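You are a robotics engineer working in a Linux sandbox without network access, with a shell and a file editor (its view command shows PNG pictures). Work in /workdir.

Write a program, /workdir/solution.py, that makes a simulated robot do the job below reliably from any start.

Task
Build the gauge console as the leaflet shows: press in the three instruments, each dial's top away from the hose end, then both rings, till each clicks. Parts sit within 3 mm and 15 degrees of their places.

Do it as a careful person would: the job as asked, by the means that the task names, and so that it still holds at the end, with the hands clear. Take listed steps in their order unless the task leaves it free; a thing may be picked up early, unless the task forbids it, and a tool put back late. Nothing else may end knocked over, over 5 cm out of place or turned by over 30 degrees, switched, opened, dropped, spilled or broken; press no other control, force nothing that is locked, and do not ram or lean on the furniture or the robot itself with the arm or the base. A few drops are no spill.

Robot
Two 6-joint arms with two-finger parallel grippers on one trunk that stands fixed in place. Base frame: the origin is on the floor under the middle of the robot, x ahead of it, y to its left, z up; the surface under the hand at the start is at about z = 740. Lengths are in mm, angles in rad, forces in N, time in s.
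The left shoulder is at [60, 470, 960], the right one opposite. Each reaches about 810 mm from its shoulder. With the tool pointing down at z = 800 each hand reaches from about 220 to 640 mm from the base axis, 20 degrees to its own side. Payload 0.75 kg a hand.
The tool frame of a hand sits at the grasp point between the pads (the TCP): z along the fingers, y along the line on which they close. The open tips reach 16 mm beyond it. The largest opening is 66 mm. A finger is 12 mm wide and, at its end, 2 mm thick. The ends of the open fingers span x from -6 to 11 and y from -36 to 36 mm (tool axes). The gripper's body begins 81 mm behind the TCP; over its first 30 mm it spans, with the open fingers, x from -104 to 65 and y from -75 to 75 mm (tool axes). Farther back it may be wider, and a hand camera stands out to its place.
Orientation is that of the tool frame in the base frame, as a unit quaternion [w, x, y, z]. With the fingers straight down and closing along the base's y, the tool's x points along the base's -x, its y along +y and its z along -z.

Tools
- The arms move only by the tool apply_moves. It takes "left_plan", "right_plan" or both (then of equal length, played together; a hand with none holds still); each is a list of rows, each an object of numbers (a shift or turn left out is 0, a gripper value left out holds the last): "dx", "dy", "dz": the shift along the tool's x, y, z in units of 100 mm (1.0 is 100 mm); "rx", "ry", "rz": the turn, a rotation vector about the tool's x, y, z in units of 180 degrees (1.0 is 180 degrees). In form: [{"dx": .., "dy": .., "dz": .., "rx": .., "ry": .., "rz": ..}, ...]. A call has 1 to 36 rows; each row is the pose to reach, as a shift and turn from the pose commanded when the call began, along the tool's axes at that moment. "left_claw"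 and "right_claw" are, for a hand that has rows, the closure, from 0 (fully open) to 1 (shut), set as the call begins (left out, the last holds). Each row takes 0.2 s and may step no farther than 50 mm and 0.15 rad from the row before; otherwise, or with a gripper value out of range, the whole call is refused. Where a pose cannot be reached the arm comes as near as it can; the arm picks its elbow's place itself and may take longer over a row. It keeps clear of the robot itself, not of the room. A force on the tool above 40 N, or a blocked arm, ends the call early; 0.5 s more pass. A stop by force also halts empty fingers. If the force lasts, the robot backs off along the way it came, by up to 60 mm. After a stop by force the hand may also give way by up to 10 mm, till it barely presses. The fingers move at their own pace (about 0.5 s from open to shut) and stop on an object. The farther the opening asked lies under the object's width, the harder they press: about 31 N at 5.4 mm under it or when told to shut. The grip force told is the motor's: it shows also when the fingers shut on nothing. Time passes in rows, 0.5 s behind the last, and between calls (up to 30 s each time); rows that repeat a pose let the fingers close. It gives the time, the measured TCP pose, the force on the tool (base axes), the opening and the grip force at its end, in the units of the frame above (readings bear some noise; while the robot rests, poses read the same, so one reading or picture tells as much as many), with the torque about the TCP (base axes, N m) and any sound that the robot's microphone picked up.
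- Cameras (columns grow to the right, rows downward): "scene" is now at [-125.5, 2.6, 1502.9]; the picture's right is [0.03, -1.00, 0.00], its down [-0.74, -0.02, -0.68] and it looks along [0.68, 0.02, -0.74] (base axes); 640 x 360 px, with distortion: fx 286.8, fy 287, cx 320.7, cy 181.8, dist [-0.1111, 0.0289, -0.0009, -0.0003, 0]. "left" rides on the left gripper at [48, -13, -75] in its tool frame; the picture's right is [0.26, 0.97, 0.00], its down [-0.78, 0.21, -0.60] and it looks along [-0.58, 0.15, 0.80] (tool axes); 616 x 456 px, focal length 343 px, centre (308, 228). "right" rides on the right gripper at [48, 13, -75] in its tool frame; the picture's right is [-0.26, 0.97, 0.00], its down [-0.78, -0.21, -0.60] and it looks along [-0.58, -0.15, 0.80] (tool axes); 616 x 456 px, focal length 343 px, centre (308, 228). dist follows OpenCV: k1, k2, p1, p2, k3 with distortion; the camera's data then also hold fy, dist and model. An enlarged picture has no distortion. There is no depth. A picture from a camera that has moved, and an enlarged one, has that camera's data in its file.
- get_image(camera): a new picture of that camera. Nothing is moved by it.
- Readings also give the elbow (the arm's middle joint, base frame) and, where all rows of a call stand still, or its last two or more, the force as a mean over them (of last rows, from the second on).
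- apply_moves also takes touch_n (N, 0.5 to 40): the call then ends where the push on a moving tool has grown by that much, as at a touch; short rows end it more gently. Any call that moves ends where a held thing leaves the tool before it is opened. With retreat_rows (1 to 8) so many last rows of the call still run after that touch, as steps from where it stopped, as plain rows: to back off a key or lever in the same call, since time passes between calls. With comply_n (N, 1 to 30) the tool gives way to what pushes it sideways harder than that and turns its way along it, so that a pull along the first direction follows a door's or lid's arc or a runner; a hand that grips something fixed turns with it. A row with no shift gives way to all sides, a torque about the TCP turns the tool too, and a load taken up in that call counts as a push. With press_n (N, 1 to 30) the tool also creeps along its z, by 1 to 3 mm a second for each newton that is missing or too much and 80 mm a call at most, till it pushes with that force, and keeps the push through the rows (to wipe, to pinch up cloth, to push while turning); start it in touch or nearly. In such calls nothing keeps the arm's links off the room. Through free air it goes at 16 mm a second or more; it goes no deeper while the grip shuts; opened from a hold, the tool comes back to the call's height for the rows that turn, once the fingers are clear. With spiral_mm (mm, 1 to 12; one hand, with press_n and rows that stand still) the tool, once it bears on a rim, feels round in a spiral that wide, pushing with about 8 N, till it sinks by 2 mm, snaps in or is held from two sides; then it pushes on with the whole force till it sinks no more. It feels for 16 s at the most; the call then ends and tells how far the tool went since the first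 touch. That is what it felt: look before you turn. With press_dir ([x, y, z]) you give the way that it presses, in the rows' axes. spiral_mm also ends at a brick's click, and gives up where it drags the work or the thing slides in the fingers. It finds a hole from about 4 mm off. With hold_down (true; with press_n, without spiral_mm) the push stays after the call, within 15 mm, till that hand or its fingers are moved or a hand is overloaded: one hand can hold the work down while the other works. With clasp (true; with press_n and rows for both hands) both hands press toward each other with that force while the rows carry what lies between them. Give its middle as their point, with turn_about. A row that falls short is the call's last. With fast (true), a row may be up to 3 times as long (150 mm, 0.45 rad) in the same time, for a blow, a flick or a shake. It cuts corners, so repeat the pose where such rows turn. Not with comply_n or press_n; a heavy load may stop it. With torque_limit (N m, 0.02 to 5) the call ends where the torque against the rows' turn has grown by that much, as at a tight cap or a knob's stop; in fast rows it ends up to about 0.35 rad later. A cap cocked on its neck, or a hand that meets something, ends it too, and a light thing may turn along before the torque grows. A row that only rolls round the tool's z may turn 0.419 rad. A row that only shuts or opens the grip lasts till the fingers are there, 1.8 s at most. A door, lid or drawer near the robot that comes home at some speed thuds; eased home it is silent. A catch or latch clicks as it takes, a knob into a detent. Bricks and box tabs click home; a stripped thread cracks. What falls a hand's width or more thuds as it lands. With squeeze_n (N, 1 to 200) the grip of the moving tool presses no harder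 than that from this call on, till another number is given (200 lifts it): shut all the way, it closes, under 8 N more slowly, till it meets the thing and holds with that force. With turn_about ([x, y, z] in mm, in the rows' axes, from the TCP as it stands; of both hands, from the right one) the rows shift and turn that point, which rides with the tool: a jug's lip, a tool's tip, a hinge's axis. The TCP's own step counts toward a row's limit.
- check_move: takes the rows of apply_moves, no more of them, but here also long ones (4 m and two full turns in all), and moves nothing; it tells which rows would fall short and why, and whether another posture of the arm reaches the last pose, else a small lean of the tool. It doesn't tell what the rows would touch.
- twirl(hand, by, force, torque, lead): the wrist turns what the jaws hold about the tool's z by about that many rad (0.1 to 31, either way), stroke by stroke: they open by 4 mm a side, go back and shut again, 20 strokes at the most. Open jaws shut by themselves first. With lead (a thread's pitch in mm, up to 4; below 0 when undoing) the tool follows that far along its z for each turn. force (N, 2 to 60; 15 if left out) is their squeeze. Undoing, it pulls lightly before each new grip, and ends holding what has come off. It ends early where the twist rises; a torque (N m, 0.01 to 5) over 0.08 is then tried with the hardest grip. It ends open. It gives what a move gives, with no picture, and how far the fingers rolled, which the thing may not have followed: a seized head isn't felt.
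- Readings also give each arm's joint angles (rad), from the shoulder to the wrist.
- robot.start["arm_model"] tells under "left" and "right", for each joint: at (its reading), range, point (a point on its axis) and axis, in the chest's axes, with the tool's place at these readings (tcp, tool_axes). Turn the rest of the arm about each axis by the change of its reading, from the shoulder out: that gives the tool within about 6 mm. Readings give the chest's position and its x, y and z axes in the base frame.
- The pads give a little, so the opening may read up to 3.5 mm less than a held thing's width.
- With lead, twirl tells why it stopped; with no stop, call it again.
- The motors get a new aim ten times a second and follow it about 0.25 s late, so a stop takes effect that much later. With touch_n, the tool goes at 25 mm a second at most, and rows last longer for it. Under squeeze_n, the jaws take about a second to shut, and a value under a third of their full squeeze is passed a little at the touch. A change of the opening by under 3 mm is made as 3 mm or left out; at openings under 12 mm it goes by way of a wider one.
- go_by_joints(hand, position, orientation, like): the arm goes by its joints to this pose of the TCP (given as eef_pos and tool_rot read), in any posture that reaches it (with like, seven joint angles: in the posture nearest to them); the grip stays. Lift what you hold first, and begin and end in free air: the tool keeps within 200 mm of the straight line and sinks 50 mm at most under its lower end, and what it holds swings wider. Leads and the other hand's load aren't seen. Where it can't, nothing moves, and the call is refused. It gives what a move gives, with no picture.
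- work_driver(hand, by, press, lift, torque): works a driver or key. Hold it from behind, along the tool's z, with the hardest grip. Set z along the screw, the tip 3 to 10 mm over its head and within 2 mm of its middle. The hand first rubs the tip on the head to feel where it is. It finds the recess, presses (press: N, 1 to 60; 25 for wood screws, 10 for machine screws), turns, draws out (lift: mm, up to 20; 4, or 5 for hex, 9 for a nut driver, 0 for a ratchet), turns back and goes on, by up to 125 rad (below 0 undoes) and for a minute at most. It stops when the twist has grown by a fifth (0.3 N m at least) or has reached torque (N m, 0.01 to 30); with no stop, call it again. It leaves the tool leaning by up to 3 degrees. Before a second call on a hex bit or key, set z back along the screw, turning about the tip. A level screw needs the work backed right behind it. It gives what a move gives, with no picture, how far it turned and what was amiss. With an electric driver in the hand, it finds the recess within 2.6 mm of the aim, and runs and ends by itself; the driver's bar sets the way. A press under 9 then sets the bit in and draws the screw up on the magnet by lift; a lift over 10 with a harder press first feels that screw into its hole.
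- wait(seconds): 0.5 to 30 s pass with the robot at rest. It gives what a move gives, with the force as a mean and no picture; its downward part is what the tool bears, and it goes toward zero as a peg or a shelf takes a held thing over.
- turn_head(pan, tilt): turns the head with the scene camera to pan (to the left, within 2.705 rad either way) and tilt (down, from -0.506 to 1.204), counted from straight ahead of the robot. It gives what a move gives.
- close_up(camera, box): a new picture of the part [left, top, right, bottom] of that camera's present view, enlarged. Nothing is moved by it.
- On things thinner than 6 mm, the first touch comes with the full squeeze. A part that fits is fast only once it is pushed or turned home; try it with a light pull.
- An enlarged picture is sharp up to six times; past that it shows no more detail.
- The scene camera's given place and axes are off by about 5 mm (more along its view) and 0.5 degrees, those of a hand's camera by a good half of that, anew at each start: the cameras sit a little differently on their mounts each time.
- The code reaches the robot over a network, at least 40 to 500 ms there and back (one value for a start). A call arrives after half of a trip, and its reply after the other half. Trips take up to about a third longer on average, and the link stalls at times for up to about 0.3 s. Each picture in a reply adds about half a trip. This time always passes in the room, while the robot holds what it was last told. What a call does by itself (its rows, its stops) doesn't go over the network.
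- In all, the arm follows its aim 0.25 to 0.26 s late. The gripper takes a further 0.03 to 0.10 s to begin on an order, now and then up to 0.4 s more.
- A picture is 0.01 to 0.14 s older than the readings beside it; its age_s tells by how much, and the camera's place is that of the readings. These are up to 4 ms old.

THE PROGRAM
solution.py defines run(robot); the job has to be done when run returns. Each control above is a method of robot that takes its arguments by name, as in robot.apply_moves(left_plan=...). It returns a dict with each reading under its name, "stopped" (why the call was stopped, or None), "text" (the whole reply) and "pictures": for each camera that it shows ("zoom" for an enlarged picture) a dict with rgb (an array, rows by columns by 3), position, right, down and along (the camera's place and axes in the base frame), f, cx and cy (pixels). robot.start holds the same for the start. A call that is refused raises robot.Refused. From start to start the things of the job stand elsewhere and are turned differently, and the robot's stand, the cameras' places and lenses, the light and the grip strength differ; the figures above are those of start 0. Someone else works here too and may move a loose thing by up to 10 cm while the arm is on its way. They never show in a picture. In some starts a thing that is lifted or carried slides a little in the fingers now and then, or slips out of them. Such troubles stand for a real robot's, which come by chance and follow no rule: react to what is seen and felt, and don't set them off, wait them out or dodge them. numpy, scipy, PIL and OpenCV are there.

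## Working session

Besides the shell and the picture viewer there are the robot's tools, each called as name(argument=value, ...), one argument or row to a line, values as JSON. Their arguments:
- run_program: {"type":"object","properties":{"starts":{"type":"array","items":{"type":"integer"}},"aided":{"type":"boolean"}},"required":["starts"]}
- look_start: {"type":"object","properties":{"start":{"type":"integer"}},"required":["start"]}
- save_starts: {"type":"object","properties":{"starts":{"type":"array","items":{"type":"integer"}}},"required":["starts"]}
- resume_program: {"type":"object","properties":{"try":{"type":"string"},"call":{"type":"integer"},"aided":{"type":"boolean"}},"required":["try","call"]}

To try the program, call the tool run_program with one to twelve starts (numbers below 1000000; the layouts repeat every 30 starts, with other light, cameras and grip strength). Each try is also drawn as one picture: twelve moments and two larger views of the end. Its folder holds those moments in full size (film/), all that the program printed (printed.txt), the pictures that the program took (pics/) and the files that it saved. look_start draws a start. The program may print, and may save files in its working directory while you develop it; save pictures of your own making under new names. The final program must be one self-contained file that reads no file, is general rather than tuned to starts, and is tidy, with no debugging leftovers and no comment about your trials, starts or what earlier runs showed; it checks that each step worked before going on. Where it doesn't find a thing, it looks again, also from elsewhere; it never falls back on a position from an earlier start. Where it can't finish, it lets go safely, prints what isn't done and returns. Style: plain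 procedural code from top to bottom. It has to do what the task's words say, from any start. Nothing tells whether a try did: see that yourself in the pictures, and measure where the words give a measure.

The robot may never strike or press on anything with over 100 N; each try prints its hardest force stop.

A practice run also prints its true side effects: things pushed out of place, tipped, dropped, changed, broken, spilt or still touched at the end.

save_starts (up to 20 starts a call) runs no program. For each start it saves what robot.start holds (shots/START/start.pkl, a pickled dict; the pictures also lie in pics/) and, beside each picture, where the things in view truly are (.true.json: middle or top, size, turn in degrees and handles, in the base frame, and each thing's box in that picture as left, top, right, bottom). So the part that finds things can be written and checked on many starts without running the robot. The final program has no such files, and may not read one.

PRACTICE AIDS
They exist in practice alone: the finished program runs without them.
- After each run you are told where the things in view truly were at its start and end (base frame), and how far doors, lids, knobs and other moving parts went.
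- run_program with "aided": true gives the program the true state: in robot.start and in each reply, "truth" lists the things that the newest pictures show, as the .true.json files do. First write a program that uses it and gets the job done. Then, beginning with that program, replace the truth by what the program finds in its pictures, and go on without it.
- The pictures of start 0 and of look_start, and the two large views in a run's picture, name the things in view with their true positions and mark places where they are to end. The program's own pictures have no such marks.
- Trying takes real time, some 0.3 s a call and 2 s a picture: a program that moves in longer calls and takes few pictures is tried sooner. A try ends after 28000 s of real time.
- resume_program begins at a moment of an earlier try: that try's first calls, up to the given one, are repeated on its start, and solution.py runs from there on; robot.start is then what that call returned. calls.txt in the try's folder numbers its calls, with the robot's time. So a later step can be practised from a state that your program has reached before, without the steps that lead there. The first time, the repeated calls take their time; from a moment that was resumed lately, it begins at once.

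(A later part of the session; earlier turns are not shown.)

```bash
cd /workdir/dev; cat vis.py; cat dbg.py
```

```text
import re

import cv2
import numpy as np
from scipy.optimize import least_squares
from scipy.spatial.transform import Rotation as Rot

UP = np.array([0.0, 0.0, 1.0])
HANDS = ("left", "right")
JOINTS = [0, 1, 3, 4, 5, 6]
BOARD_Z = 751.0
CUP_X, CUP_R = (0.0, 58.0, 110.0), (26.0, 23.0, 20.0)
CUP_WALL, CUP_FLOOR, BOOT_H = 5.2, 6.3, 17.1
PARTS = {
    "pressure gauge": dict(r=26.0, h=29.0, neck=23.0, dial=19.7, cup=0, entry=10.8, ticks=np.arange(-2, 3) * 67.5),
    "depth gauge": dict(r=23.0, h=24.0, neck=23.0, dial=19.7, cup=1, entry=10.8, ticks=np.arange(-3, 4) * 45.0),
    "compass": dict(r=20.0, h=29.0, neck=17.0, dial=13.8, cup=2, entry=10.8, ticks=[]),
    "guard ring": dict(r=28.1, h=11.0, bore=23.4, cup=0, entry=8.0, hue=(1.0, 0.5, -1.5)),
    "compass bezel": dict(r=22.3, h=11.0, bore=17.4, cup=2, entry=8.0, hue=(1.0, -0.5, -0.5)),
}
SHOULDER_H = 21.0
CELL = 1.5
TIP = 0.09
GRIP = np.array([3.0, 0.0, 11.5])
SAG = np.array([0, 38, 26, 15, 15, 0]) / 1e6
PLAY = np.array([0.0017, 0.0165, 0.007, 0.004, 0.0035, 0.004])
STILL = np.array([0.0004, 0.0007, 0.001, 0.004, 0.002, 0.004])
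STIFFNESS = np.array([140.0, 265.0, 240.0, 60.0, 110.0, 10.0])
LEANS = np.radians(np.arange(10.0, 57.0, 2.0))[:, None]
HEADINGS = np.radians(np.arange(-180.0, 180.0, 6.0))

robot = None
now = {}
arm = {}
world = {}
loose = {}
fitted = []
sounds = []


# ---------------------------------------------------------------- geometry

def frame(R=np.eye(3), t=(0, 0, 0)):
    T = np.eye(4)
    T[:3, :3], T[:3, 3] = R, t
    return T


def turn(v):
    return cv2.Rodrigues(np.asarray(v, float))[0]


def upright(p, yaw=0.0):
    return frame(turn(UP * yaw), p)


def carry(T, P):
    return np.asarray(P, float) @ T[:3, :3].T + T[:3, 3]


def inv(T):
    return frame(T[:3, :3].T, -T[:3, :3].T @ T[:3, 3])


def nudge(T, x):
    return frame(turn(x[3:]) @ T[:3, :3], T[:3, 3] + x[:3])


def shifted(T, d):
    return frame(T[:3, :3], T[:3, 3] + d)


def gap(A, B):
    """The shift and the turn that take pose B to pose A."""
    return np.r_[A[:3, 3] - B[:3, 3], Rot.from_matrix(A[:3, :3] @ B[:3, :3].T).as_rotvec()]


def squared(M):
    U, _, V = np.linalg.svd(M)
    return U @ V


def size(v):
    return np.linalg.norm(v, axis=-1)


def unit(v):
    return v / (size(v)[..., None] + 1e-12)


def wrap(a):
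    return (a + np.pi) % (2 * np.pi) - np.pi


def yaw_of(T):
    return np.arctan2(T[1, 0] - T[0, 1], T[0, 0] + T[1, 1])


def tilt_of(T):
    return np.arccos(np.clip(T[2, 2], -1, 1))


def levelled(T):
    return upright(T[:3, 3], yaw_of(T))


def line(A, B, step):
    """Poses on the straight way from A to B, about step mm apart."""
    d = gap(B, A)
    n = int(max(1, np.ceil(size(d[:3]) / step), np.ceil(size(d[3:]) / 0.25)))
    return [nudge(A, d * k / n) for k in range(1, n + 1)]


def leaning(heading, lean):
    """Tool axes with the fingers leaning by lean from straight down toward heading, closing level."""
    angles = np.stack(np.broadcast_arrays(heading, np.pi - lean), -1)
    return Rot.from_euler("ZY", angles.reshape(-1, 2)).as_matrix().reshape(angles.shape[:-1] + (3, 3))


# ---------------------------------------------------------------- pictures

def camera_of(pic):
    return frame(squared(np.array([pic["right"], pic["down"], pic["along"]]).T), pic["position"])


def view_of(pic, pose):
    """A picture together with the best known pose of its camera."""
    rgb = np.asarray(pic["rgb"], np.float32)
    return dict(rgb=rgb, soft=cv2.GaussianBlur(np.sqrt(rgb * 255), (0, 0), 0.8), pose=pose,
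                f=pic["f"], centre=np.array([pic["cx"], pic["cy"]]) - 0.5)


def project(view, P):
    Q = carry(inv(view["pose"]), P)
    return Q[..., :2] / np.maximum(Q[..., 2:], 1.0) * view["f"] + view["centre"]


def sample(image, uv):
    flat = uv.reshape(-1, uv.shape[-2], 2).astype(np.float32)
    out = cv2.remap(image, flat[..., 0], flat[..., 1], cv2.INTER_LINEAR, borderMode=cv2.BORDER_REPLICATE)
    return out.reshape(uv.shape[:-1] + image.shape[2:])


def inside(view, uv, rim=3):
    return ((uv > rim) & (uv < np.array(view["rgb"].shape[1::-1]) - 1 - rim)).all(-1)


def rays(n=72):
    a = (np.arange(n) + 0.5) * 2 * np.pi / n
    return np.c_[np.cos(a), np.sin(a), 0 * a]


def outline(name, eye, marks=True):
    """Edges of a thing seen from eye (its own frame): rows of point, tangent, outward way, colour step."""
    rows, u = [], rays()
    t = np.cross(UP, u)
    light = np.ones(3)

    def add(P, along, out, step, keep=slice(None)):
        rows.append(np.hstack([np.broadcast_to(a, P.shape) for a in (P, along, out, step)])[keep])

    def rim(r, z, out, up, step, x=0.0, round_=0.7, keep=True, crease=False):
        P = u * (r - out * round_) + [x, 0, z - up * round_]
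        sight = unit(eye - P)
        wall, face = (sight * u).sum(1) * out, sight[:, 2] * up
        n = unit(np.cross(sight, t))
        n *= np.sign((n * (u * out + UP * up)).sum(1))[:, None]
        if crease:
            add(P + round_ * unit(u * out + UP * up), t, UP * up - u * out, step, (wall > 0.3) & (face > 0.1) & keep)
        else:
            add(P + round_ * n, t, n, step, (wall * face < 0) & (abs(wall) > 0.05) & keep)

    def wall(r, z0, z1, step, x=0.0):
        d = eye[:2] - [x, 0]
        if size(d) > 1.3 * r:
            for side in (-1, 1):
                a = np.arctan2(d[1], d[0]) + side * np.arccos(r / size(d))
                out = np.array([np.cos(a), np.sin(a), 0])
                if name != "boot" or abs(out[0]) < 0.4 or (out[0] > 0 and x == CUP_X[2]):
                    add(out * r + [x, 0, 0] + np.outer(np.arange(z0, z1, 2.0), UP), UP, out, step)

    def seen_through(r, z, top, mouth, x=0.0):
        P = u * r + [0, 0, z]
        return size((P + (eye - [x, 0, 0] - P) * (top - z) / (eye[2] - z))[:, :2]) < mouth - 1

    if name == "fingers":
        run_ = np.arange(1.0, 20.0)[:, None]
        for side in (-1, 1):
            add([7.8, side * 35.1, 17.5] + run_ * [0.21, side * 0.42, -1], [0.21, side * 0.42, -1], [0, side, 0.3], -light)
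            add([-1.7, side * 33, 17.5] + run_ * [-0.21, 0, -1], [-0.21, 0, -1], [-1, 0, 0], -light)
            add([-1.0, side * 33, 17.5] + run_[::2] * [0.4, 0, 0], [1, 0, 0], UP, -light)
        return np.vstack(rows)
    if name == "boot":
        for k, (x, r) in enumerate(zip(CUP_X, CUP_R)):
            free = ((u[:, 0] < 0.45) | (k == 2)) & (u[:, 0] > (-0.9 if k == 0 else -0.45))
            rim(r + CUP_WALL, BOOT_H, 1, 1, -light, x, 0.0, free)
            rim(r + CUP_WALL, 0, 1, -1, -light, x, 1.5, free)
            wall(r + CUP_WALL, 3, 16, -light, x)
            if k not in [PARTS[done]["cup"] for done in fitted]:
                rim(r + 0.33, BOOT_H, -1, 1, -light, x, 0.1, crease=True)
                add(u * (r + 0.33) + [x, 0, CUP_FLOOR], t, u, light, seen_through(r, CUP_FLOOR, BOOT_H, r - 1, x))
        return np.vstack(rows)
    part = PARTS[name]
    r, h = part["r"], part["h"]
    if "bore" in part:
        hue, bore = np.array(part["hue"]), part["bore"]
        rim(r, h, 1, 1, hue)
        rim(r, 0, 1, -1, hue)
        wall(r, 1.5, h - 1, hue)
        rim(bore, h, -1, 1, hue, round_=1.5, keep=seen_through(bore, h, 0, bore))
        rim(bore, 0, -1, -1, hue, round_=1.5, keep=seen_through(bore, 0, h, bore))
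        rim(bore, h - 1, -1, 1, -light, round_=0.0, crease=True)
        return np.vstack(rows)
    dial, neck = part["dial"], part["neck"]
    if eye[2] > h + 0.07 * size(eye[:2]):
        far = ((eye - u * dial) * u).sum(1) < 0
        add(u * dial + np.outer(h - 0.5 * far, UP), t, u, light)
        if marks and len(part["ticks"]):
            add(u[::6] * 2.0 + UP * (h - 0.5), t[::6], u[::6], -light)
            for a in np.radians(part["ticks"]):
                out, side = np.array([np.cos(a), np.sin(a), 0]), np.array([-np.sin(a), np.cos(a), 0])
                for s in (-1, 1):
                    add(np.outer([16.3, 18.0], out) + s * 0.5 * side + UP * (h - 0.5), out, s * side, -light)
    rim(neck, h, 1, 1, 0 * light, round_=1.2)
    rim(r, 0, 1, -1, 0 * light, round_=1.2)
    wall(r, 2, SHOULDER_H - 1, 0 * light)
    if neck < r:
        wall(neck, h - 5, h - 1, 0 * light)
        rim(r, SHOULDER_H, 1, 1, 0 * light, round_=1.0,
            keep=~seen_through(r, SHOULDER_H, h, neck + 2) & ~seen_through(r, SHOULDER_H, h - 4, neck + 2))
    return np.vstack(rows)


def edges_in(view, name, T, marks=True):
    """The model's edges at pose T: its rows, where they fall in the picture, and their normals there."""
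    E = outline(name, carry(inv(T), view["pose"][:3, 3]), marks)
    uv, ahead, out = (project(view, carry(T, E[:, :3] + 0.1 * d)) for d in (0, E[:, 3:6], E[:, 6:9]))
    n = unit((ahead - uv)[:, ::-1] * [1, -1])
    n *= np.sign((n * (out - uv)).sum(1))[:, None]
    return E, uv, n


def find_edges(view, uv, n, step, reach):
    """How far along its normal the picture's edge lies from each model edge, and how strong it is."""
    s = np.arange(-reach - 1, reach + 1.01, 0.5)
    t = n[:, ::-1] * [-1, 1]
    line = sum(sample(view["soft"], uv[:, None] + s[:, None] * n[:, None] + k * t[:, None]) for k in (-1.5, 0, 1.5)) / 3
    drop, s = line[:, :-2] - line[:, 2:], s[1:-1]
    m = size(drop) * ((drop * step[:, None]).sum(2) >= 0)
    k = np.argmax((m * np.exp(-0.5 * (s / reach) ** 2))[:, 1:-1], 1) + 1
    a, b, c = (m[np.arange(len(k)), k + j] for j in (-1, 0, 1))
    peak = (b >= a) & (b >= c) & inside(view, uv)
    return s[k] + 0.25 * np.clip((a - c) / np.minimum(a - 2 * b + c, -1e-6), -2, 2), b * peak


def search(view, name, T, reach, scales=(1.0,), rolls=(0.0,)):
    """Slide the model over the picture by up to reach mm; the pose where its edges fit best."""
    C = view["pose"]
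    px = view["f"] / size(T[:3, 3] - C[:3, 3])
    blur = max(1.0, min(0.7 * px, reach * px / 30))
    image = cv2.GaussianBlur(view["soft"], (0, 0), blur)
    gx, gy = (cv2.Sobel(image, -1, a, 1 - a) * blur / 8 for a in (1, 0))
    steps = np.arange(-reach * px, reach * px + 1, 1.4 * blur)
    shifts = np.stack(np.meshgrid(steps, steps), -1).reshape(-1, 2)
    best = (-1.0, T, np.zeros(2))
    for scale in scales:
        for roll in rolls:
            sight = T[:3, 3] - C[:3, 3]
            guess = frame(turn(unit(sight) * roll) @ T[:3, :3], C[:3, 3] + sight * scale)
            E, uv, n = edges_in(view, name, guess, marks=False)
            E, uv, n = (a[::max(1, len(E) // 70)] for a in (E, uv, n))
            if len(E) < 8:
                continue
            at = uv + shifts[:, None]
            x, y = sample(gx, at), sample(gy, at)
            across, along = size(x * n[:, :1] + y * n[:, 1:]), size(x * n[:, 1:] - y * n[:, :1])
            right_way = ((x * n[:, :1] + y * n[:, 1:]) * E[:, 9:]).sum(2) <= 0
            score = (np.sqrt(np.clip(across - along, 0, 12)) * right_way * inside(view, at)).mean(1)
            if score.max() > best[0]:
                best = (score.max(), guess, shifts[score.argmax()])
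    _, guess, shift = best
    Q = carry(inv(C), guess[:3, 3])
    swing = np.cross(unit(Q), unit(Q + np.r_[shift * Q[2] / view["f"], 0]))
    return C @ frame(turn(swing)) @ inv(C) @ guess


def refine(view, name, T, prior, spread, reaches=(1.8, 1.2, 0.8, 0.5, 0.4, 0.4)):
    """Fit the pose to the picture's edges, held to prior by spread; the pose and the share of edges that agree."""
    share, pull = 0.0, np.diag(1 / np.square(spread))
    for reach_mm in reaches:
        E, uv, n = edges_in(view, name, T)
        E, uv, n = (a[inside(view, uv)] for a in (E, uv, n))
        if len(E) < 20:
            return T, 0.0
        reach = max(2.0, reach_mm * view["f"] / size(T[:3, 3] - view["pose"][:3, 3]))
        d, strength = find_edges(view, uv, n, E[:, 9:], reach)
        tiny = np.diag([0.01] * 3 + [0.0005] * 3)
        A = np.array([((project(view, carry(nudge(T, x), E[:, :3])) - uv) * n).sum(1) / x.sum() for x in tiny]).T / reach
        b, w, x = d / reach, np.clip((strength - 1.5) / 6, 0, 1), np.zeros(6)
        for width in (0.8, 0.5, 0.3, 0.25, 0.25):
            k = w / (1 + ((b - A @ x) / width) ** 2) ** 2 / 0.4 ** 2
            x = np.linalg.solve(A.T * k @ A + pull, A.T * k @ b + pull @ gap(prior, T))
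        T = nudge(T, x)
        share = np.mean((abs(b - A @ x) < 0.5) * (w > 0.2))
    return T, share


def dial_top(view, name, T, within):
    """The pose turned by up to within so that its x points at the orange mark on the rim, and how plain the mark is."""
    part, u = PARTS[name], rays(180)
    P = u[None] * (part["dial"] + np.array([0.6, 1.1, 1.6]))[:, None, None] + UP * part["h"]
    rgb = sample(view["rgb"], project(view, carry(T, P)))
    orange = ((rgb[..., 0] - rgb[..., 2]) / (rgb.max(2) + 20)).mean(0)
    orange = cv2.GaussianBlur(np.tile(orange, 3)[None], (0, 0), 1.5)[0, 180:360] - np.median(orange)
    orange *= u[:, 0] >= np.cos(within)
    mark = u[orange.argmax()]
    middle = (u * (np.maximum(orange - 0.6 * orange.max(), 0) * (u @ mark > 0.9))[:, None]).sum(0)
    return T @ upright((0, 0, 0), np.arctan2(middle[1], middle[0])), orange.max()


def fit_part(view, name, guess, reach, spread, within):
    """The part's pose in the picture, sought within reach mm and within rad of guess; None if it is not there."""
    fits = []
    for T in (guess, search(view, name, guess, reach, (1, 0.88, 0.94, 1.07) if reach > 15 else (1,))):
        T, _ = refine(view, name, T, guess, np.r_[spread, 0.001], (1.2, 0.8) if T is guess else (2.5, 1.8, 1.2, 0.8))
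        marked, plain = dial_top(view, name, T, within) if "dial" in PARTS[name] and within else (T, 1.0)
        T = marked if plain > 0.1 else T
        T, share = refine(view, name, T, guess @ upright((0, 0, 0), yaw_of(inv(guess) @ T)), np.r_[spread, 0.03], (1.2, 0.8, 0.5, 0.4))
        fits.append((share * (plain > 0.1 or within < 1), T))
    share, T = max(fits, key=lambda fit: fit[0])
    dbg_draw(view, name, T, "%s %.2f %.2f %.2f" % (name[:8], fits[0][0], fits[1][0], plain))
    return T if share > 0.3 else None


def from_above(view, middle, z):
    """The picture redrawn as a map of the level z around middle, and the place of each of its cells."""
    x, y = np.meshgrid(np.arange(-230, 230, CELL), np.arange(-420, 420, CELL), indexing="ij")
    P = np.stack([x + middle[0], y + middle[1], np.full(x.shape, z)], -1)
    return sample(view["rgb"], project(view, P)), P


def band(image, inner, outer):
    """The mean of a map over a ring round each cell."""
    r = size(np.stack(np.meshgrid(*[np.arange(-25, 26) * CELL] * 2), -1))
    weight = np.clip(np.minimum(r - inner, outer - r) / CELL + 0.5, 0, 1).astype(np.float32)
    return cv2.filter2D(image, -1, weight / weight.sum())


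def spot_boot(view, middle):
    """The rough pose of the boot on the map, hose end first, and how well its shape matches."""
    rgb, P = from_above(view, middle, BOARD_Z + 9)
    dark = np.clip(1.5 - 3 * rgb.max(2) / np.median(rgb.max(2)), 0, 1).astype(np.float32)
    cells = np.stack(np.meshgrid(*[np.arange(-74, 75) * CELL] * 2, [0], indexing="ij"), -1)[:, :, 0]
    dark, best = cv2.copyMakeBorder(dark, *[74] * 4, cv2.BORDER_CONSTANT, value=0), (0.0, None)
    for yaw in np.radians(np.arange(0, 360, 5)):
        Q = carry(upright((35, 0, 0), -yaw), cells)
        shape = (abs(Q[..., 1]) < 7) & (abs(Q[..., 0] + 40) < 25)
        for x, r in zip(CUP_X, CUP_R):
            shape |= size(Q - [x, 0, 0]) < r + CUP_WALL + 2
        near = cv2.dilate(shape.astype(np.uint8), np.ones((13, 13))) > shape
        score = cv2.matchTemplate(dark, (shape / shape.sum() - near / near.sum()).astype(np.float32), cv2.TM_CCORR)
        if score.max() > best[0]:
            best = (score.max(), upright(P.reshape(-1, 3)[score.argmax()] - 9 * UP, yaw) @ upright((-35, 0, 0)))
    return best[::-1]


def spot_board(view, boot):
    """The corners of the board that the boot lies on."""
    rgb, P = from_above(view, boot[:3, 3], BOARD_Z)
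    rgb = cv2.GaussianBlur(rgb, (0, 0), 1.5)
    away = size(carry(inv(boot @ upright((55, 0, 0))), P) * [0.55, 1, 0])
    colour = np.median(rgb[(away > 50) & (away < 60)], 0)
    tint = np.log((rgb[..., 1] + 5) / (rgb[..., 0] + 5)) - np.log((colour[1] + 5) / (colour[0] + 5))
    same = cv2.morphologyEx((abs(tint) < 0.09).astype(np.uint8), cv2.MORPH_OPEN, np.ones((7, 7)))
    same[away < 45] = 1
    labels = cv2.connectedComponents(same)[1]
    cells = P[labels == labels.flat[away.argmin()]]
    return cv2.boxPoints(cv2.minAreaRect(cells[:, :2].astype(np.float32)))


def on_board(P):
    """How far inside the board's edge each place lies."""
    corners = world["board"]
    inward = unit(np.roll(corners, -1, 0) - corners)[:, ::-1] * [-1, 1]
    return ((P[..., None, :2] - corners) * inward).sum(-1).min(-1)


def spot_part(view, name):
    """The rough place of a part on the map, and how well its colours and shape match."""
    part = PARTS[name]
    rgb, P = from_above(view, world["boot"][:3, 3], BOARD_Z + part["h"])
    margin = np.where(inside(view, project(view, P)), on_board(P), -np.inf)
    board = rgb[margin > 0]
    board = np.median(board[board.sum(1) >= np.median(board.sum(1)) * 0.8], 0)
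    red, green, blue = np.log((rgb + 15) / (board + 15)).astype(np.float32).transpose(2, 0, 1)
    yellow = np.clip((green - blue) / 0.6, 0, 1)
    if "bore" in part:
        paint = yellow if name == "guard ring" else np.clip((red - green - 0.4) / 0.7, 0, 1)
        score = band(paint, part["bore"], part["r"]) - band(paint, -2, 9) - band(paint, part["r"] + 9, part["r"] + 14)
    else:
        white = np.clip(np.minimum(red / 0.25, (red - blue) / 0.15), 0, 1) * (blue > -0.15)
        navy = np.clip((blue - green) / 0.25, 0, 1)
        face = np.minimum(band(white, -2, 12), band(white, part["dial"] - 5, part["dial"] - 1.5))
        rim = band(navy, 20.5, 23)
        score = np.minimum(face, 2 * rim) if name == "depth gauge" else face - 2 * rim
        score -= band(white, part["neck"] - 0.5, part["neck"] + 3) + band(white, 30, 35)
    score[margin < -50] = 0
    return P.reshape(-1, 3)[score.argmax()] - UP * part["h"], score.max()




import pickle, time
np.set_printoptions(precision=2, suppress=True, linewidth=220)
LOG, DRAWN, TRUTH = [], [], {}
NAMES = {"pressure gauge capsule": "pressure gauge", "depth gauge capsule": "depth gauge", "compass capsule": "compass", "gauge guard ring": "guard ring", "compass bezel": "compass bezel"}
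_call = call
def call(method, **a):
    r = _call(method, **a)
    if "heard" not in r: now.pop("heard", None)
    for t in r.get("truth", []) or []:
        if t["name"] in NAMES: TRUTH[NAMES[t["name"]]] = t
    LOG.append((method, a, {k: v for k, v in r.items() if k not in ("pictures",)}))
    extra = [l for l in r["text"].split("\n") if l.split(":")[0] not in r and "joints allow" not in l and method not in ("close_up", "get_image")]
    new = {k: v for k, v in r.items() if k not in robot.start and "joints allow" not in k and "mean force" not in k and "cx and" not in k and k not in ("taken", "truth")}
    if extra or r.get("stopped") or new: dbg("   !", method, r.get("stopped"), extra, new)
    return r
OUT = []
def dbg(*a):
    OUT.append("%6.1f " % now.get("time", 0) + " ".join(("%.2f" % x if isinstance(x, (float, np.floating)) else str(x)) for x in a))
KEEP = []
def dbg_keep(*a): KEEP[:] = a
def dbg_flush(): dbg(*KEEP); KEEP[:] = []
def deg(d): return np.r_[d[:3], np.degrees(d[3:])]
def tr(name):
    t = TRUTH.get(name); return t and "T%s %d %s" % (np.array(t["centre"]).astype(int), t.get("yaw", 0), t.get("tilt"))
def dbg_draw(view, name, T, label):
    DRAWN.append(dict(rgb=view["rgb"].astype(np.uint8), pose=view["pose"], f=view["f"], centre=view["centre"], name=name, T=T, label=label, time=now.get("time"), truth=dict(TRUTH), fitted=list(fitted),
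                      uv=edges_in(view, name, T)[1] if name is not None else np.zeros((0, 2)), now={k: v for k, v in now.items() if k not in ("pictures", "truth", "text")}))
_run = run
def run(r):
    for t in r.start.get("truth", []) or []:
        if t["name"] in NAMES: TRUTH[NAMES[t["name"]]] = t
    t0 = time.process_time()
    try:
        _run(r)
    finally:
        dbg("cpu", time.process_time() - t0)
        open("dbg.txt", "w").write("\n".join(OUT) + "\n")
        pickle.dump(dict(log=LOG, drawn=DRAWN, arm=arm, world=world), open("log.pkl", "wb"))
```

```bash
cd /workdir/dev; cat sm.py; cat lg.sh; cat t_plan.py; ls ../runs | tail -20; python3 sm.py 018
```

```text
"""sm.py RUN : one line a start"""
import sys,glob,re,pickle,numpy as np
for f in sorted(glob.glob("../runs/%s*/dbg.txt"%sys.argv[1]), key=lambda s:int(re.search(r"start(\d+)",s)[1])):
    L=open(f).read().split("\n"); out=[]
    for l in L:
        w=l.split()
        if len(w)<2: continue
        k=w[1]
        if k=="PLAN": out.append(" | %s%s%s@%s "%(w[2][0].upper() if "bezel" not in l else "B", "l" if " left " in l else "r", "" if " home " in l else "s", w[0].split(".")[0]))
        elif k=="PRESS": out.append(" | AGAIN ")
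        elif k=="hover": out.append("h" if "None" not in w[2] else "h?")
        elif k=="part": out.append(".")
        elif k=="width": out.append("g")
        elif k=="at": out.append("a")
        elif k=="in": out.append("i?" if w[2]=="None" else "i%.0f"%float(re.findall(r"-?[\d.]+",l.split("[")[1])[2]))
        elif k=="bear" and "snap" in l or k=="bear" and "pop" in l: out.append("(%s %s r%.2f)"%(" ".join(re.findall("snap|pop",l)).replace("snap","S"),l.split(",")[2].split("]")[0].strip(),float(l.split("room")[1].split()[0])))
        elif k=="seated": out.append("?" if "] None" in l else "")
        elif k=="UNREACHABLE": out.append("U")
        elif k=="!" and not re.search(r"None \[\] \{'heard': '(snap|, )*'\}",l): out.append("<%s>"%re.sub(r"\s+"," ",l.split("!")[1]).replace("apply_moves","")[:70])
        elif k=="cpu": out.append(" | t=%s cpu %s"%(w[0],w[2]))
    print(re.search(r"start(\d+)",f)[1], "".join(out))
# usage: lg.sh RUN t0 t1 [exclude regex]
awk -v a=$2 -v b=$3 '$1>=a && $1<=b' /workdir/runs/$1*/dbg.txt | grep -v -E "${4:-XXXX}" | tr -s ' ' | sed 's/\[ /[/g; s/ \]/]/g' | cut -c1-200
import pickle,time,types
import sol
from sol import *
st=pickle.load(open('../shots/1/start.pkl','rb')); sol.robot=types.SimpleNamespace(start=st); now.update(st)
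for h in HANDS: load_arm(h)
world.update(boot=upright((525,20,751)),board=cv2.boxPoints(((565,20),(280,560),0)))
L={'pressure gauge':(530,145,50),'depth gauge':(510,-100,-65),'compass':(565,-175,30),'guard ring':(590,225,0),'compass bezel':(610,-95,0)}
for n,(x,y,a) in L.items(): loose[n]=upright((x,y,751),np.radians(a))
for n in PARTS:
    for k in range(3):
        t=time.time(); leg=plan(n,loose[n]); h=leg['hand']
        P=[posture(h,leg[k]@inv(leg['held'])) for k in ('start','goal')]
        print(n,h,leg['home'],'ease %.1f lean %.0f'%(leg['ease'],np.degrees(np.arccos(-leg['held'][2,2]))),leg['goal'][:2,3],'%.0f'%np.degrees(yaw_of(leg['goal'])),P[0][0],P[1][0],'%.1fs'%(time.time()-t))
        loose[n]=leg['goal']
        if leg['home']:
            g,held=leg['goal'],leg['held']
            W=lookout(other(h),g[:3,3]+UP*PARTS[n]['h'],np.vstack([arm_balls(h,T,2*PARTS[n]['r']) for T in (g@inv(held),shifted(g,UP*30)@inv(held))])); print('   ',OUT[-1],W[:3,3])
            fitted.append(n); loose.pop(n); break
012_start1
013_start1
014_start1
014_start2
014_start3
015_start1
015_start4
016_start1
017_start0
017_start2
017_start3
017_start5
017_start6
017_start7
018_start10
018_start3
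018_start5
018_start6
018_start8
018_start9
3  | Pl@56 h..gaaai1(S 27.4 r0.09) | Drs@110 h..g | Drs@136 h...g | Dl@168 h? | Drs@175 h...g | Dl@206 h..gaai8aai6(S 22.8 r0.13) | Crs@277 h....g | Cl@312 h..gaai7(S 20.5 r0.05) | Gl@369 h..gaai1(S 20.9 r0.17) | Brs@420 h..g | Bl@447 h...gaai5ai4(S 19.2 r0.09) | t=521.2 cpu 45.60
5  | Pl@55 h..gaai3(S 20.0 r0.12) | Dr@104 h..gaaai1(S 19.7 r0.06) | Crs@162 h..g | Cl@193 h..gaai-2(S 20.0 r0.06) | Gl@249 h..gU | Gl@282 h..gU | Gl@315 h..gU | Gl@346 h..gU | Gl@378 h..gU | Gl@409 h..gU | Gl@440 h..gU | Gl@471 h..gU | Gl@503 h..gU | Gl@535 h..gU | Gl@566 h..gU | Gl@599 h..gU | t=631.2 cpu 48.01
6  | Pl@50 h..gaai2(S 20.8 r0.11) | Dr@98 h..gaai4(S 27.6 r0.03) | Crs@151 h..g | Cl@177 h..gaai3(S 20.6 r0.06) | Gl@228 h..gU | Gl@257 h..gU | Gl@285 h..gU | Gl@313 h..gU | Gl@342 h..gU | Gl@370 h..gU | Gl@398 h..gU | Gl@427 h..gU | Gl@455 h..gU | Gl@484 h..gU | Gl@512 h..gU | Gl@540 h..gU | t=568.8 cpu 44.77
8  | Pl@52 h..gaai2(S 23.6 r0.12) | Dr@104 h...gaai0(S 21.9 r0.05) | Crs@158 h...g | Cl@186 h..gaai7 | Cl@246 h..gaai7(S 36.3 r0.02)<  None [] {'heard': 'pop, pop, pop'}>(pop pop pop 17.4 r0.09)(S 5.0 r0.12) | AGAIN  | AGAIN ..g(S 21.7 r0.08) | AGAIN ..g(S 20.3 r0.06) | Gl@355 h..gaUU | Gl@403 h..gU | Gl@436 h..gU | Gl@467 h..gU | Gl@497 h..gU | Gl@526 h..gaU | Gl@568 h..gU | Gl@598 h..gU | Gl@629 h...gaUU<  stopped in row 36 (left hand): the held thing left the tool; the com> | Gl@672 h..gaUUUU | Gl@706 h..gaai1(S 20.1 r0.18) | Brs@757 h..g | Bl@782 h..ga<  None [] {'heard': 'pop'}>(pop 2.4 r0.13)i2(S S 22.9 r0.07) | t=835.1 cpu 53.62
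9  | Pl@53 h..gaai1(S 22.7 r0.10) | Dr@101 h..g | Dr@123 h...gaai1(S 24.2 r0.03) | Crs@179 h..g | Cl@205 h..gaai6(S 13.3 r0.06) | Gl@258 h..gaaai1(S 18.8 r0.17) | Brs@308 h..g | Bl@334 h..gaai4(S 17.9 r0.07) | t=386.0 cpu 30.89
10  | Pl@52 h..g<  stopped in row 10 (left hand): the held thing left the tool; the com> | Pl@78 h..gaai1(S 20.0 r0.12) | Dr@124 h..g | Dr@147 h..g<  stopped in row 12 (right hand): the held thing left the tool; the co> | Dl@173 h..gaai8ai0(S 19.7 r0.11) | Crs@238 h..g | Cl@264 h..gaai3(S 22.0 r0.03) | Gl@317 h..gU | Gl@349 h..gaU | Gl@389 h..gaU | Gl@429 h..gU | Gl@461 h..gU | Gl@492 h..gU | Gl@522 h..gU | Gl@554 h..gU | Gl@584 h..gU | Gl@614 h..gU | Gl@645 h..gU | Gl@674 h..gU | t=704.0 cpu 52.00
```

```bash
cd /workdir/dev; grep -n -B6 -A3 "UNREACH" ../runs/018_start5/dbg.txt | cut -c1-220 | head -60
```

```text
171- 261.2 grip by left [ 0.93 -0.32  0.48  0.06 -0.75 -0.  ] from planned [ 0.18 -0.05  0.75 -0.03 -0.59  0.14]
172- 261.2 spots scene [('guard rin', [609, 234], 0.53), ('compass b', [614, -90], 0.94)]
173- 261.2 watch -6.7 free 10.5 room 82 d 320 swing 1.05 lean 0.50
174- 266.8   mv r err [-0.5 -1.8 -1.8 -0.3 -0.1  0.2] way [ 1  1 -1  1  1 -1] dq [-1 -9 21 -6 -9 -9] F [-6.0, -2.7, -1.7]
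175- 266.8 boot by watcher [-2.51 -1.19 -0.51 -0.46 -0.5   1.37]
176- 266.8 below [-0.11 -0.86  0.56 -0.25  0.44  1.14]
177: 266.8   UNREACHABLE left [532.29  19.35 824.45] [ 0.78  1.29  0.18 -0.    1.42  0.07] -0.12
178- 269.5   mv l err [-1.6  0.2 -2.2  0.1  0.4 -0.2] way [ 0  1  1  0 -1  0] dq [ 0  2  2  4  2 -5] F [-1.6, 1.3, 1.7]
179- 269.5 grip by left [-0.01 -0.03 -0.01 -0.1   0.   -0.  ] from planned [ 0.16 -0.08  0.74 -0.13 -0.55  0.13]
180- 271.1   mv l err [ 2.4 -0.8  2.2 -0.1 -0.2 -0.1] way [ 1  1 -1 -1 -1  1] dq [ -1   2 -10   2   4  -3] F [-2.2, 0.6, 1.7]
--
194- 293.9 grip by left [ 1.91 -0.79  0.72 -0.2  -1.16  0.  ] from planned [ 0.13 -0.03  0.91 -0.2  -0.73  0.31]
195- 293.9 spots scene [('guard rin', [612, 234], 0.52), ('compass b', [614, -90], 0.94)]
196- 293.9 watch -6.7 free 10.5 room 82 d 320 swing 1.05 lean 0.50
197- 299.4   mv r err [-0.9 -0.4 -0.1 -0.1 -0.  -0.3] way [ 1  1 -1  1  1 -1] dq [  1 -11  20  -3 -10   1] F [-6.3, -3.2, -1.3]
198- 299.4 boot by watcher [-2.72 -1.11 -0.01 -0.86 -0.27  1.54]
199- 299.4 below [ 0.08 -0.93  0.64  0.1   0.09  0.76]
200: 299.4   UNREACHABLE left [532.33  19.36 819.87] [ 0.78  1.29  0.18 -0.    1.41  0.06] -0.12
201- 302.2   mv l err [-1.  -0.4 -0.4 -0.1 -0.1 -0.2] way [ 0  1  1  0 -1  0] dq [ 1 -3  8  1 -8 -3] F [0.8, 0.1, 1.4]
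202- 302.2 grip by left [-0.1  -0.01  0.1  -0.17  0.08 -0.  ] from planned [ 0.04 -0.01  1.01 -0.34 -0.6   0.31]
203- 303.8   mv l err [ 1.1 -0.3  2.1 -0.1 -0.4 -0.1] way [ 0  1 -1 -1 -1  1] dq [ 0 -4  1 -1 -4 -3] F [-4.7, 0.6, 2.8]
--
218- 327.1 grip by left [ 0.94 -0.32  0.79 -0.09 -1.19 -0.  ] from planned [ 0.09  0.04 -0.13 -0.51 -0.84 -0.12]
219- 327.1 spots scene [('guard rin', [612, 233], 0.55), ('compass b', [614, -90], 0.94)]
220- 327.1 watch -6.7 free 10.0 room 81 d 320 swing 1.05 lean 0.50
221- 332.8   mv r err [ 1.8 -0.  -1.8 -0.2  0.2 -0. ] way [ 1  1 -1  1  1 -1] dq [ -1  19 -31  -2  15   7] F [-7.0, -3.9, -1.7]
222- 332.8 boot by watcher [-2.52 -1.48 -0.   -0.56 -0.25  1.54]
223- 332.8 below [ 0.22 -0.99  1.65  1.03  0.25 -0.5 ]
224: 332.8   UNREACHABLE left [532.95  18.25 821.9 ] [ 0.78  1.22  0.32 -0.01  1.36  0.07] -1.00
225- 335.5   mv l err [-0.6 -0.3 -0.5  0.   0.2 -0.2] way [ 0  1  1  0 -1  0] dq [ 0  1 -1  3  3 -4] F [-0.2, 0.5, 1.4]
226- 335.5 grip by left [-0.12 -0.02  0.1   0.1   0.11 -0.  ] from planned [-0.03  0.06 -0.03 -0.38 -0.76 -0.12]
227- 337.3   mv l err [-0.1 -0.3  1.1 -0.   0.  -0.2] way [-1  1  1  0 -1  0] dq [ 0 -2 -1  2  3 -6] F [-2.5, 1.4, 6.0]
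--
240- 358.7 grip by left [ 0.78 -0.35  0.87 -0.53 -0.68  0.  ] from planned [-0.98  0.9   0.71 -0.43 -0.4   0.27]
241- 358.7 spots scene [('guard rin', [615, 231], 0.55), ('compass b', [614, -90], 0.94)]
242- 358.7 watch -7.6 free 9.1 room 80 d 320 swing 1.05 lean 0.50
243- 364.2   mv r err [ 1.4 -0.6 -1.8 -0.2 -0.2  0.1] way [ 1  1 -1  1  1 -1] dq [-1  5 -5 -4 -1 -4] F [-6.2, -3.2, -1.2]
244- 364.2 boot by watcher [-2.76 -1.39 -0.06 -0.45 -0.23  1.53]
245- 364.2 below [ 0.17 -0.74  1.35  0.97  0.25 -0.53]
246: 364.2   UNREACHABLE left [533.55  17.82 820.58] [ 0.78  1.13  0.51 -0.01  1.25  0.07] -1.00
247- 367.0   mv l err [ 0.6  0.7 -0.4  0.  -0.3 -0. ] way [ 0  1  1  0 -1  0] dq [-1 -1  4 -3 -8  1] F [1.0, -0.2, 2.0]
248- 367.0 grip by left [-0.02 -0.02 -0.   -0.03  0.01 -0.  ] from planned [-1.01  0.89  0.71 -0.46 -0.38  0.27]
249- 368.6   mv l err [1.2 0.5 1.3 0.1 0.1 0.4] way [ 1  1 -1  0 -1  0] dq [-1  2 -9 -3  9  7] F [-5.2, 2.6, 5.2]
--
262- 389.8 grip by left [ 1.82 -0.74  1.41 -0.19 -1.01 -0.  ] from planned [-0.35  0.4   1.   -0.22 -0.49 -0.04]
263- 389.8 spots scene [('guard rin', [621, 233], 0.54), ('compass b', [614, -90], 0.94)]
264- 389.8 watch -6.9 free 9.7 room 81 d 320 swing 1.05 lean 0.50
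265- 395.4   mv r err [ 0.  -2.   0.1 -0.1 -0.2  0. ] way [ 1  1 -1  1  1 -1] dq [ -3 -10  19  -2  -8  -8] F [-7.3, -2.5, -1.0]
266- 395.4 boot by watcher [-2.42 -1.73 -0.08 -0.56 -0.31  1.49]
267- 395.4 below [ 0.01 -0.48  0.14 -0.12  0.22  0.93]
268: 395.4   UNREACHABLE left [533.03  18.76 824.15] [ 0.78  1.2   0.36 -0.01  1.33  0.07] -1.00
269- 397.9   mv l err [-1.  -0.4 -1.9 -0.   0.   0.1] way [ 0  1  1  0 -1  0] dq [ 1  1  5 -1 -6  4] F [0.1, 0.9, 0.3]
270- 397.9 grip by left [ 0.05 -0.07 -0.07  0.18 -0.02 -0.  ] from planned [-0.32  0.32  0.93 -0.05 -0.57 -0.04]
271- 399.5   mv l err [ 0.5 -1.7  1.7 -0.1 -0.1  0. ] way [-1  1 -1  1 -1 -1] dq [ 2 -1 -4  0  2  3] F [-5.6, 1.7, 4.1]
--
284- 420.8 grip by left [ 1.4  -0.55 -0.05 -0.21 -0.8  -0.  ] from planned [ 0.02  0.09  0.8  -0.25 -0.63  0.23]
285- 420.8 spots scene [('guard rin', [618, 230], 0.54), ('compass b', [614, -90], 0.94)]
286- 420.8 watch -6.7 free 10.3 room 82 d 320 swing 1.05 lean 0.50
287- 426.5   mv r err [ 0.9  0.1 -2.  -0.   0.1 -0. ] way [ 1  1 -1  1  1 -1] dq [-1  8 -8  1  2  1] F [-7.2, -2.6, -0.7]
288- 426.5 boot by watcher [-2.94 -1.35  0.2  -0.5  -0.14  1.61]
```

```bash
cd /workdir/dev; sh lg.sh 018_start8 186 300 "spots|watch -|boot by"
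```

```text
 186.5 PLAN compass left home ease 10.8 lean 48 [500.19 -99.47 751.] [624.39 15.18 757.3] -39 -0
 191.9 mv l err [-2.2 1.2 -3.2 0.5 0.2 -0.1] way [0 1 1 1 -1 -1] dq [2 0 8 -6 -1 3] F [-1.9, 0.7, 1.6]
 191.9 hover [-1.46 -2.57 -0.43 0.02 0.11 -1.24] T[509 -96 765] -130 0
 194.5 mv l err [1.5 -0.3 1.5 0.3 -0.2 0.] way [1 1 -1 -1 1 1] dq [0 2 -11 -24 5 21] F [-3.9, 3.5, 1.0]
 194.5 part [499.27 -102.64 749.96] yaw -40 tilt 0.1 off [-3.45 12.98 14.16] T[509 -96 765] -130 0
 196.4 mv l err [-1. 0.8 2. -0.1 -0.2 -0.2] way [1 1 -1 -1 1 1] dq [0 -11 17 12 -5 -16] F [-3.8, 4.5, 1.2]
 196.4 part [499.31 -102.24 749.72] yaw -40 tilt 0.1 off [-1.75 0.53 1.49] T[509 -96 765] -130 0
 198.3 width 38.40 33.10
 199.7 mv l err [0.4 0.7 -1.4 0.1 -0. 0.3] way [0 -1 1 -1 1 1] dq [0 0 4 -4 -6 6] F [4.5, -4.2, -3.3]
 199.7 grip by left [0.63 0.03 0.51 0.13 -0.2 -0.] from planned [1.03 0.11 -1.53 0.14 0.2 0.06]
 204.8 mv r err [1.1 2.6 -0.2 -0.3 -0. 0.1] way [-1 1 -1 1 1 -1] dq [5 14 -29 -8 11 12] F [-6.2, -2.1, -1.7]
 208.8 mv l err [0.1 -0.5 2.5 -0.1 -0.3 0.2] way [0 1 -1 -1 -1 1] dq [2 -4 2 -30 1 31] F [-2.2, 2.7, 1.6]
 208.8 grip by right [-3.19 1.87 -1.06 -0.52 0.62 1.5] from planned [-2.28 1.95 -2.21 -0.27 0.73 1.63]
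 208.8 at [-2.95 1.29 7.47 -0.64 0.31 1.72] T[632 15 798] -91 5
 210.7 mv l err [1.2 -1.2 4. -0.3 -0.4 0.] way [-1 1 -1 1 -1 -1] dq [0 -2 -4 -10 -2 10] F [0.0, 0.3, -0.1]
 210.7 grip by right [-0.21 0.08 -0.69 -0.04 0.01 0.03] from planned [-2.56 2.05 -2.88 -0.3 0.74 1.66]
 210.7 at [1.28 -1.26 3.36 -0.36 -0.41 0.06] T[636 12 794] -93 6
 214.5 mv l err [2.7 0.5 2.4 -0.3 -0.4 0.3] way [1 -1 1 -1 -1 1] dq [-2 1 -6 -29 0 30] F [3.8, -4.4, -3.5]
 216.3 bear 6 [6.1, -4.9, 0.5] 38.40 room 0.185 None
 216.3 sunk [-1.23 3.02 7.53 -2.85 -4.77 0.19]
 218.6 mv l err [0.9 -0.6 2.4 -0.2 -0.2 0.2] way [-1 1 -1 1 1 -1] dq [1 -1 -4 -8 0 10] F [-3.0, 2.5, 1.8]
 220.2 bear 6 [-2.2, 1.5, 8.0] 38.40 room 0.129 None
 221.4 bear 8 [-1.8, 2.1, 7.6] 38.40 room 0.128 None
 221.4 in [1.45 4.53 7.18 -2.2 -3.28 -0.24] model [-0.85 3.47 6.79] T[633 19 781] -93 4
 223.0 bear 12 [-11.0, 8.0, 13.6] 38.40 room 0.115 None
 224.6 bear 17 [1.9, -2.0, 16.1] 38.40 room 0.100 None
 226.0 bear 21 [5.7, -4.3, 18.9] 38.40 room 0.088 None
 227.4 bear 25 [2.5, -2.3, 23.3] 38.40 room 0.074 None
 228.8 bear 28 [6.0, -4.0, 27.7] 38.40 room 0.063 None
 230.1 bear 31 [8.1, -6.5, 25.4] 38.40 room 0.056 None
 231.5 bear 33 [9.1, -7.0, 28.3] 38.40 room 0.040 None
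 232.9 bear 34 [9.4, -5.9, 30.0] 38.40 room 0.028 None
 235.5 bear 13 [-1.9, 0.0, 18.4] 38.40 room 0.079 None
 237.7 bear 5 [-4.6, 3.5, 6.4] 38.40 room 0.116 None
 241.5 mv l err [0.9 -0.7 2.5 -0.1 0. -0.] way [0 -1 0 1 1 -1] dq [-1 1 -10 9 9 -9] F [3.2, -3.4, -1.6]
 241.5 seated ['snap', 'snap'] [-0.01 1.2 1.01 -0.59 0.24 -1.63] T[633 19 773] -94 0
 246.1 PLAN compass left home ease 7.4 lean 48 [629.76 14.37 751.] [624.39 15.18 757.3] -4 -0
 253.2 mv l err [-0.2 -0.3 1.7 0.1 -0.2 -0.1] way [0 1 1 -1 -1 1] dq [1 -3 2 -10 1 7] F [-1.3, 1.5, 1.8]
 253.2 hover [-6.98 0.41 7.85 -2.23 -4.11 -2.67] T[633 19 773] -94 0
 255.6 mv l err [-1. -0.1 1.9 -0. -0. -0.1] way [-1 1 -1 1 1 -1] dq [1 -7 7 0 -1 0] F [-4.0, 3.3, 1.5]
 255.6 part [623.9 14.99 757.23] yaw -7 tilt 0.4 off [-13.6 6.53 15.57] T[633 19 773] -94 0
 257.2 mv l err [-1.2 -0.1 2.5 -0.1 0.1 -0.3] way [-1 1 -1 1 1 -1] dq [0 -10 11 11 -3 -12] F [-4.2, 4.5, 2.1]
 257.2 part [623.64 14.88 757.59] yaw -7 tilt 0.3 off [-0.52 0.04 1.19] T[633 19 773] -94 0
 259.1 width 38.40 32.90
 260.5 mv l err [0.1 -0.1 -1.9 0.3 0.2 0.1] way [0 -1 1 1 1 -1] dq [1 6 -9 1 8 -1] F [5.2, -5.5, -3.6]
 260.5 grip by left [1.51 -0.11 -0.16 0.12 -0.01 -0.] from planned [1.17 0.22 -1.49 0.33 0.12 0.]
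 265.5 mv r err [0. 1. -2. -0.1 0. 0.2] way [-1 1 -1 1 1 -1] dq [1 6 -6 0 1 -2] F [-7.1, -2.9, -0.9]
 267.7 mv l err [-0.4 -2.2 1.5 0. 0. -0.] way [0 1 -1 -1 -1 1] dq [3 2 -10 13 8 -12] F [-1.8, 3.7, 1.2]
 267.7 grip by right [-2.92 2.86 -1.22 -0.64 0.6 4.75] from planned [-1.84 3.12 -2.34 0.08 0.53 4.81]
 267.7 at [-3.32 0.72 6.29 -0.61 0.61 4.75] T[632 17 798] -87 5
 269.8 mv l err [0.3 0.8 2.4 -0. -0.1 0.] way [-1 1 1 1 -1 -1] dq [-1 -6 5 -3 0 2] F [0.6, -0.5, 0.4]
 269.8 grip by right [-0.51 0.08 -0.41 0.05 0.01 -0.49] from planned [-2.39 3.17 -2.7 0.09 0.57 4.32]
 269.8 at [-0.14 0.88 1.97 0.02 -0.09 -0.44] T[635 17 794] -92 5
 272.6 mv l err [3. 1.5 0.8 -0. -0.3 0.2] way [1 -1 1 -1 -1 1] dq [-4 3 -8 -2 1 0] F [4.2, -4.1, -3.8]
 274.4 bear 6 [6.1, -4.8, 0.9] 38.40 room 0.180 None
 274.4 sunk [-0.8 3.77 5.7 -2.48 -4.86 0.25]
 276.7 mv l err [2.3 0.8 4.1 0. -0.4 -0.1] way [-1 1 -1 1 1 -1] dq [-3 -4 -2 0 -1 -8] F [-3.7, 4.6, 2.0]
 278.3 bear 6 [-5.1, 4.1, 8.5] 38.40 room 0.124 None
 279.5 bear 8 [-2.8, 0.5, 8.3] 38.40 room 0.123 None
 279.5 in [2.42 4.88 7.19 0.05 -0.38 -0.24] model [0.75 4.29 6.56] T[634 21 782] -91 1
 281.1 bear 12 [-2.5, 0.2, 12.0] 38.40 room 0.112 None
 282.7 bear 17 [-1.4, 1.3, 17.4] 38.40 room 0.097 None
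 284.1 bear 21 [1.2, -1.9, 21.5] 38.40 room 0.087 None
 285.5 bear 25 [5.8, -4.1, 20.7] 38.40 room 0.078 None
 287.1 bear 28 [10.6, -8.6, 22.7] 38.40 room 0.061 None
 288.5 bear 31 [11.8, -9.4, 22.3] 38.60 room 0.043 None
 290.1 ! apply_moves None [] {'heard': 'snap'}
 290.1 bear 33 [5.8, -4.3, 36.3] 38.40 room 0.020 snap
 293.1 ! apply_moves None [] {'heard': 'pop, pop, pop'}
 293.1 bear 13 [-5.3, 4.3, 17.4] 38.40 room 0.087 pop, pop, pop
 295.1 ! apply_moves None [] {'heard': 'snap'}
 295.1 bear 5 [-3.3, 1.7, 5.0] 38.40 room 0.118 snap
 299.0 mv l err [1.3 -1.2 3.4 -0.4 -0.1 0.1] way [0 -1 0 1 1 -1] dq [0 1 -11 7 5 -3] F [5.3, -5.1, -2.3]
 299.0 seated ['snap', 'snap', 'snap', 'pop', 'pop', 'pop', 'snap'] [0.15 2.13 0.72 -0.5 0.23 -0.7] T[633 22 773] -92 0
 299.0 PRESS AGAIN pressure gauge left 16.63
```

```bash
cd /workdir/runs; for f in 01[2-8]*/dbg.txt; do grep -H -B4 "heard.*pop" $f | grep -v "^--" | sed 's/dbg.txt//; s/way \[[^]]*\]//; s/dq \[[^]]*\]//' | tr -s ' ' | cut -c1-150; done | head -70
```

```text
015_start1/- 128.8 bear 10 [3.4, 3.1, 11.8] [0.09, 0.14, -0.04] 44.60
015_start1/- 130.2 bear 16 [0.9, 0.6, 12.4] [0.21, -0.13, 0.03] 44.60
015_start1/- 131.6 ! apply_moves None [] {'right hand out of reach, approached as far as the arm can': 'row 4 (row 4: joint 2 at its end (1 is at the 
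015_start1/- 131.6 bear 21 [4.0, 3.6, 17.2] [0.28, -0.11, 0.02] 44.60
015_start1/: 133.1 ! apply_moves None [] {'heard': 'pop'}
018_start8/- 287.1 bear 28 [10.6, -8.6, 22.7] 38.40 room 0.061 None
018_start8/- 288.5 bear 31 [11.8, -9.4, 22.3] 38.60 room 0.043 None
018_start8/- 290.1 ! apply_moves None [] {'heard': 'snap'}
018_start8/- 290.1 bear 33 [5.8, -4.3, 36.3] 38.40 room 0.020 snap
018_start8/: 293.1 ! apply_moves None [] {'heard': 'pop, pop, pop'}
018_start8/- 810.8 bear 6 [5.8, -4.4, 1.1] 42.70 room 0.086 None
018_start8/- 810.8 sunk [-0.85 2.32 5.71 2.68 3.71 0.21]
018_start8/- 813.0 mv l err [ 0.6 0.7 -0.2 0.1 0.1 0.2] F [4.7, -4.9, -0.8]
018_start8/- 814.7 bear 6 [6.3, -4.5, -1.0] 42.60 room 0.153 None
018_start8/: 816.3 ! apply_moves None [] {'heard': 'pop'}
```

```bash
cd /workdir/dev; sh lg.sh 018_start8 782 840 "spots|watch -|boot by" | tail -28
```

```text
 792.2 mv l err [-1.3 -1.5 1.3 -0.1 -0. -0.] way [-1 1 -1 1 1 -1] dq [3 -1 -1 -2 1 5] F [-3.1, 4.4, 2.1]
 792.2 part [499.14 -80.96 750.46] yaw -0 tilt 0.1 off [-0.83 -1.28 1.28] T[509 -76 756] 96 0
 794.0 width 42.70 33.20
 795.5 mv l err [-1. 0.2 -3.8 0.4 0.5 0.] way [0 -1 1 1 1 -1] dq [1 8 -9 13 10 -11] F [0.7, -2.1, -1.6]
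 795.5 grip by left [1.43 -0.7 1.93 -0.24 0.11 0.] from planned [0.4 0.06 -0.58 -0.27 0.33 0.11]
 800.4 mv r err [-0.1 0.1 0.3 -0.1 -0. -0.1] way [-1 1 -1 1 1 -1] dq [1 -2 3 -2 -2 3] F [-7.4, -3.0, -0.4]
 800.4 below [0.08 0.43 -0.74 -0.76 -0.05 -1.12]
 805.0 mv l err [3.1 -0.3 11.3 -0.3 -0.6 0.1] way [0 0 0 0 0 0] dq [-2 -7 -20 -2 14 -1] F [-4.9, 4.8, 0.6]
 805.0 grip by right [-1.82 1.58 1.02 -0.07 0.09 0.] from planned [-1.48 1.69 0.26 -0.35 0.42 0.1]
 805.0 at [1.54 1.18 18.41 -0.39 -0.53 0.09] T[638 19 817] 97 4
 809.2 mv l err [2. 0.4 1.9 -0.1 -0.3 0.2] way [1 -1 1 -1 -1 1] dq [-1 1 -6 -5 -1 4] F [10.7, -7.7, -3.5]
 810.8 bear 6 [5.8, -4.4, 1.1] 42.70 room 0.086 None
 810.8 sunk [-0.85 2.32 5.71 2.68 3.71 0.21]
 813.0 mv l err [0.6 0.7 -0.2 0.1 0.1 0.2] way [0 -1 1 -1 -1 1] dq [0 2 -3 -6 4 8] F [4.7, -4.9, -0.8]
 814.7 bear 6 [6.3, -4.5, -1.0] 42.60 room 0.153 None
 816.3 ! apply_moves None [] {'heard': 'pop'}
 816.3 bear 8 [5.6, -3.6, 2.4] 42.60 room 0.131 pop
 816.3 in [-1.26 1.07 1.89 -0.22 0.45 -0.18] model [-1.37 3.72 1.31] T[632 24 785] 97 0
 818.3 bear 12 [7.3, -3.8, 10.3] 42.60 room 0.107 None
 819.7 bear 17 [9.8, -8.8, 15.4] 42.60 room 0.092 None
 821.1 bear 21 [5.4, -3.8, 18.7] 42.60 room 0.082 None
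 822.5 ! apply_moves None [] {'heard': 'snap, snap'}
 822.5 bear 25 [7.8, -8.0, 22.9] 42.60 room 0.067 snap, snap
 824.5 bear 13 [-1.7, 2.4, 15.5] 42.60 room 0.098 None
 826.5 bear 5 [-3.5, 2.4, 4.5] 42.60 room 0.126 None
 830.3 mv l err [1.2 -1.4 -0.9 -0.2 0.1 0.] way [0 -1 -1 1 1 -1] dq [0 10 -17 4 6 -1] F [0.7, -0.2, -2.3]
 830.3 seated ['snap', 'snap', 'snap', 'pop', 'pop', 'pop', 'snap', 'snap', 'snap', 'snap', 'pop', 'snap', 'snap'] [-0.54 2.38 0.46 -0.07 0.09 -0.] T[633 23 784] 98 0
 835.1 cpu 53.62
```

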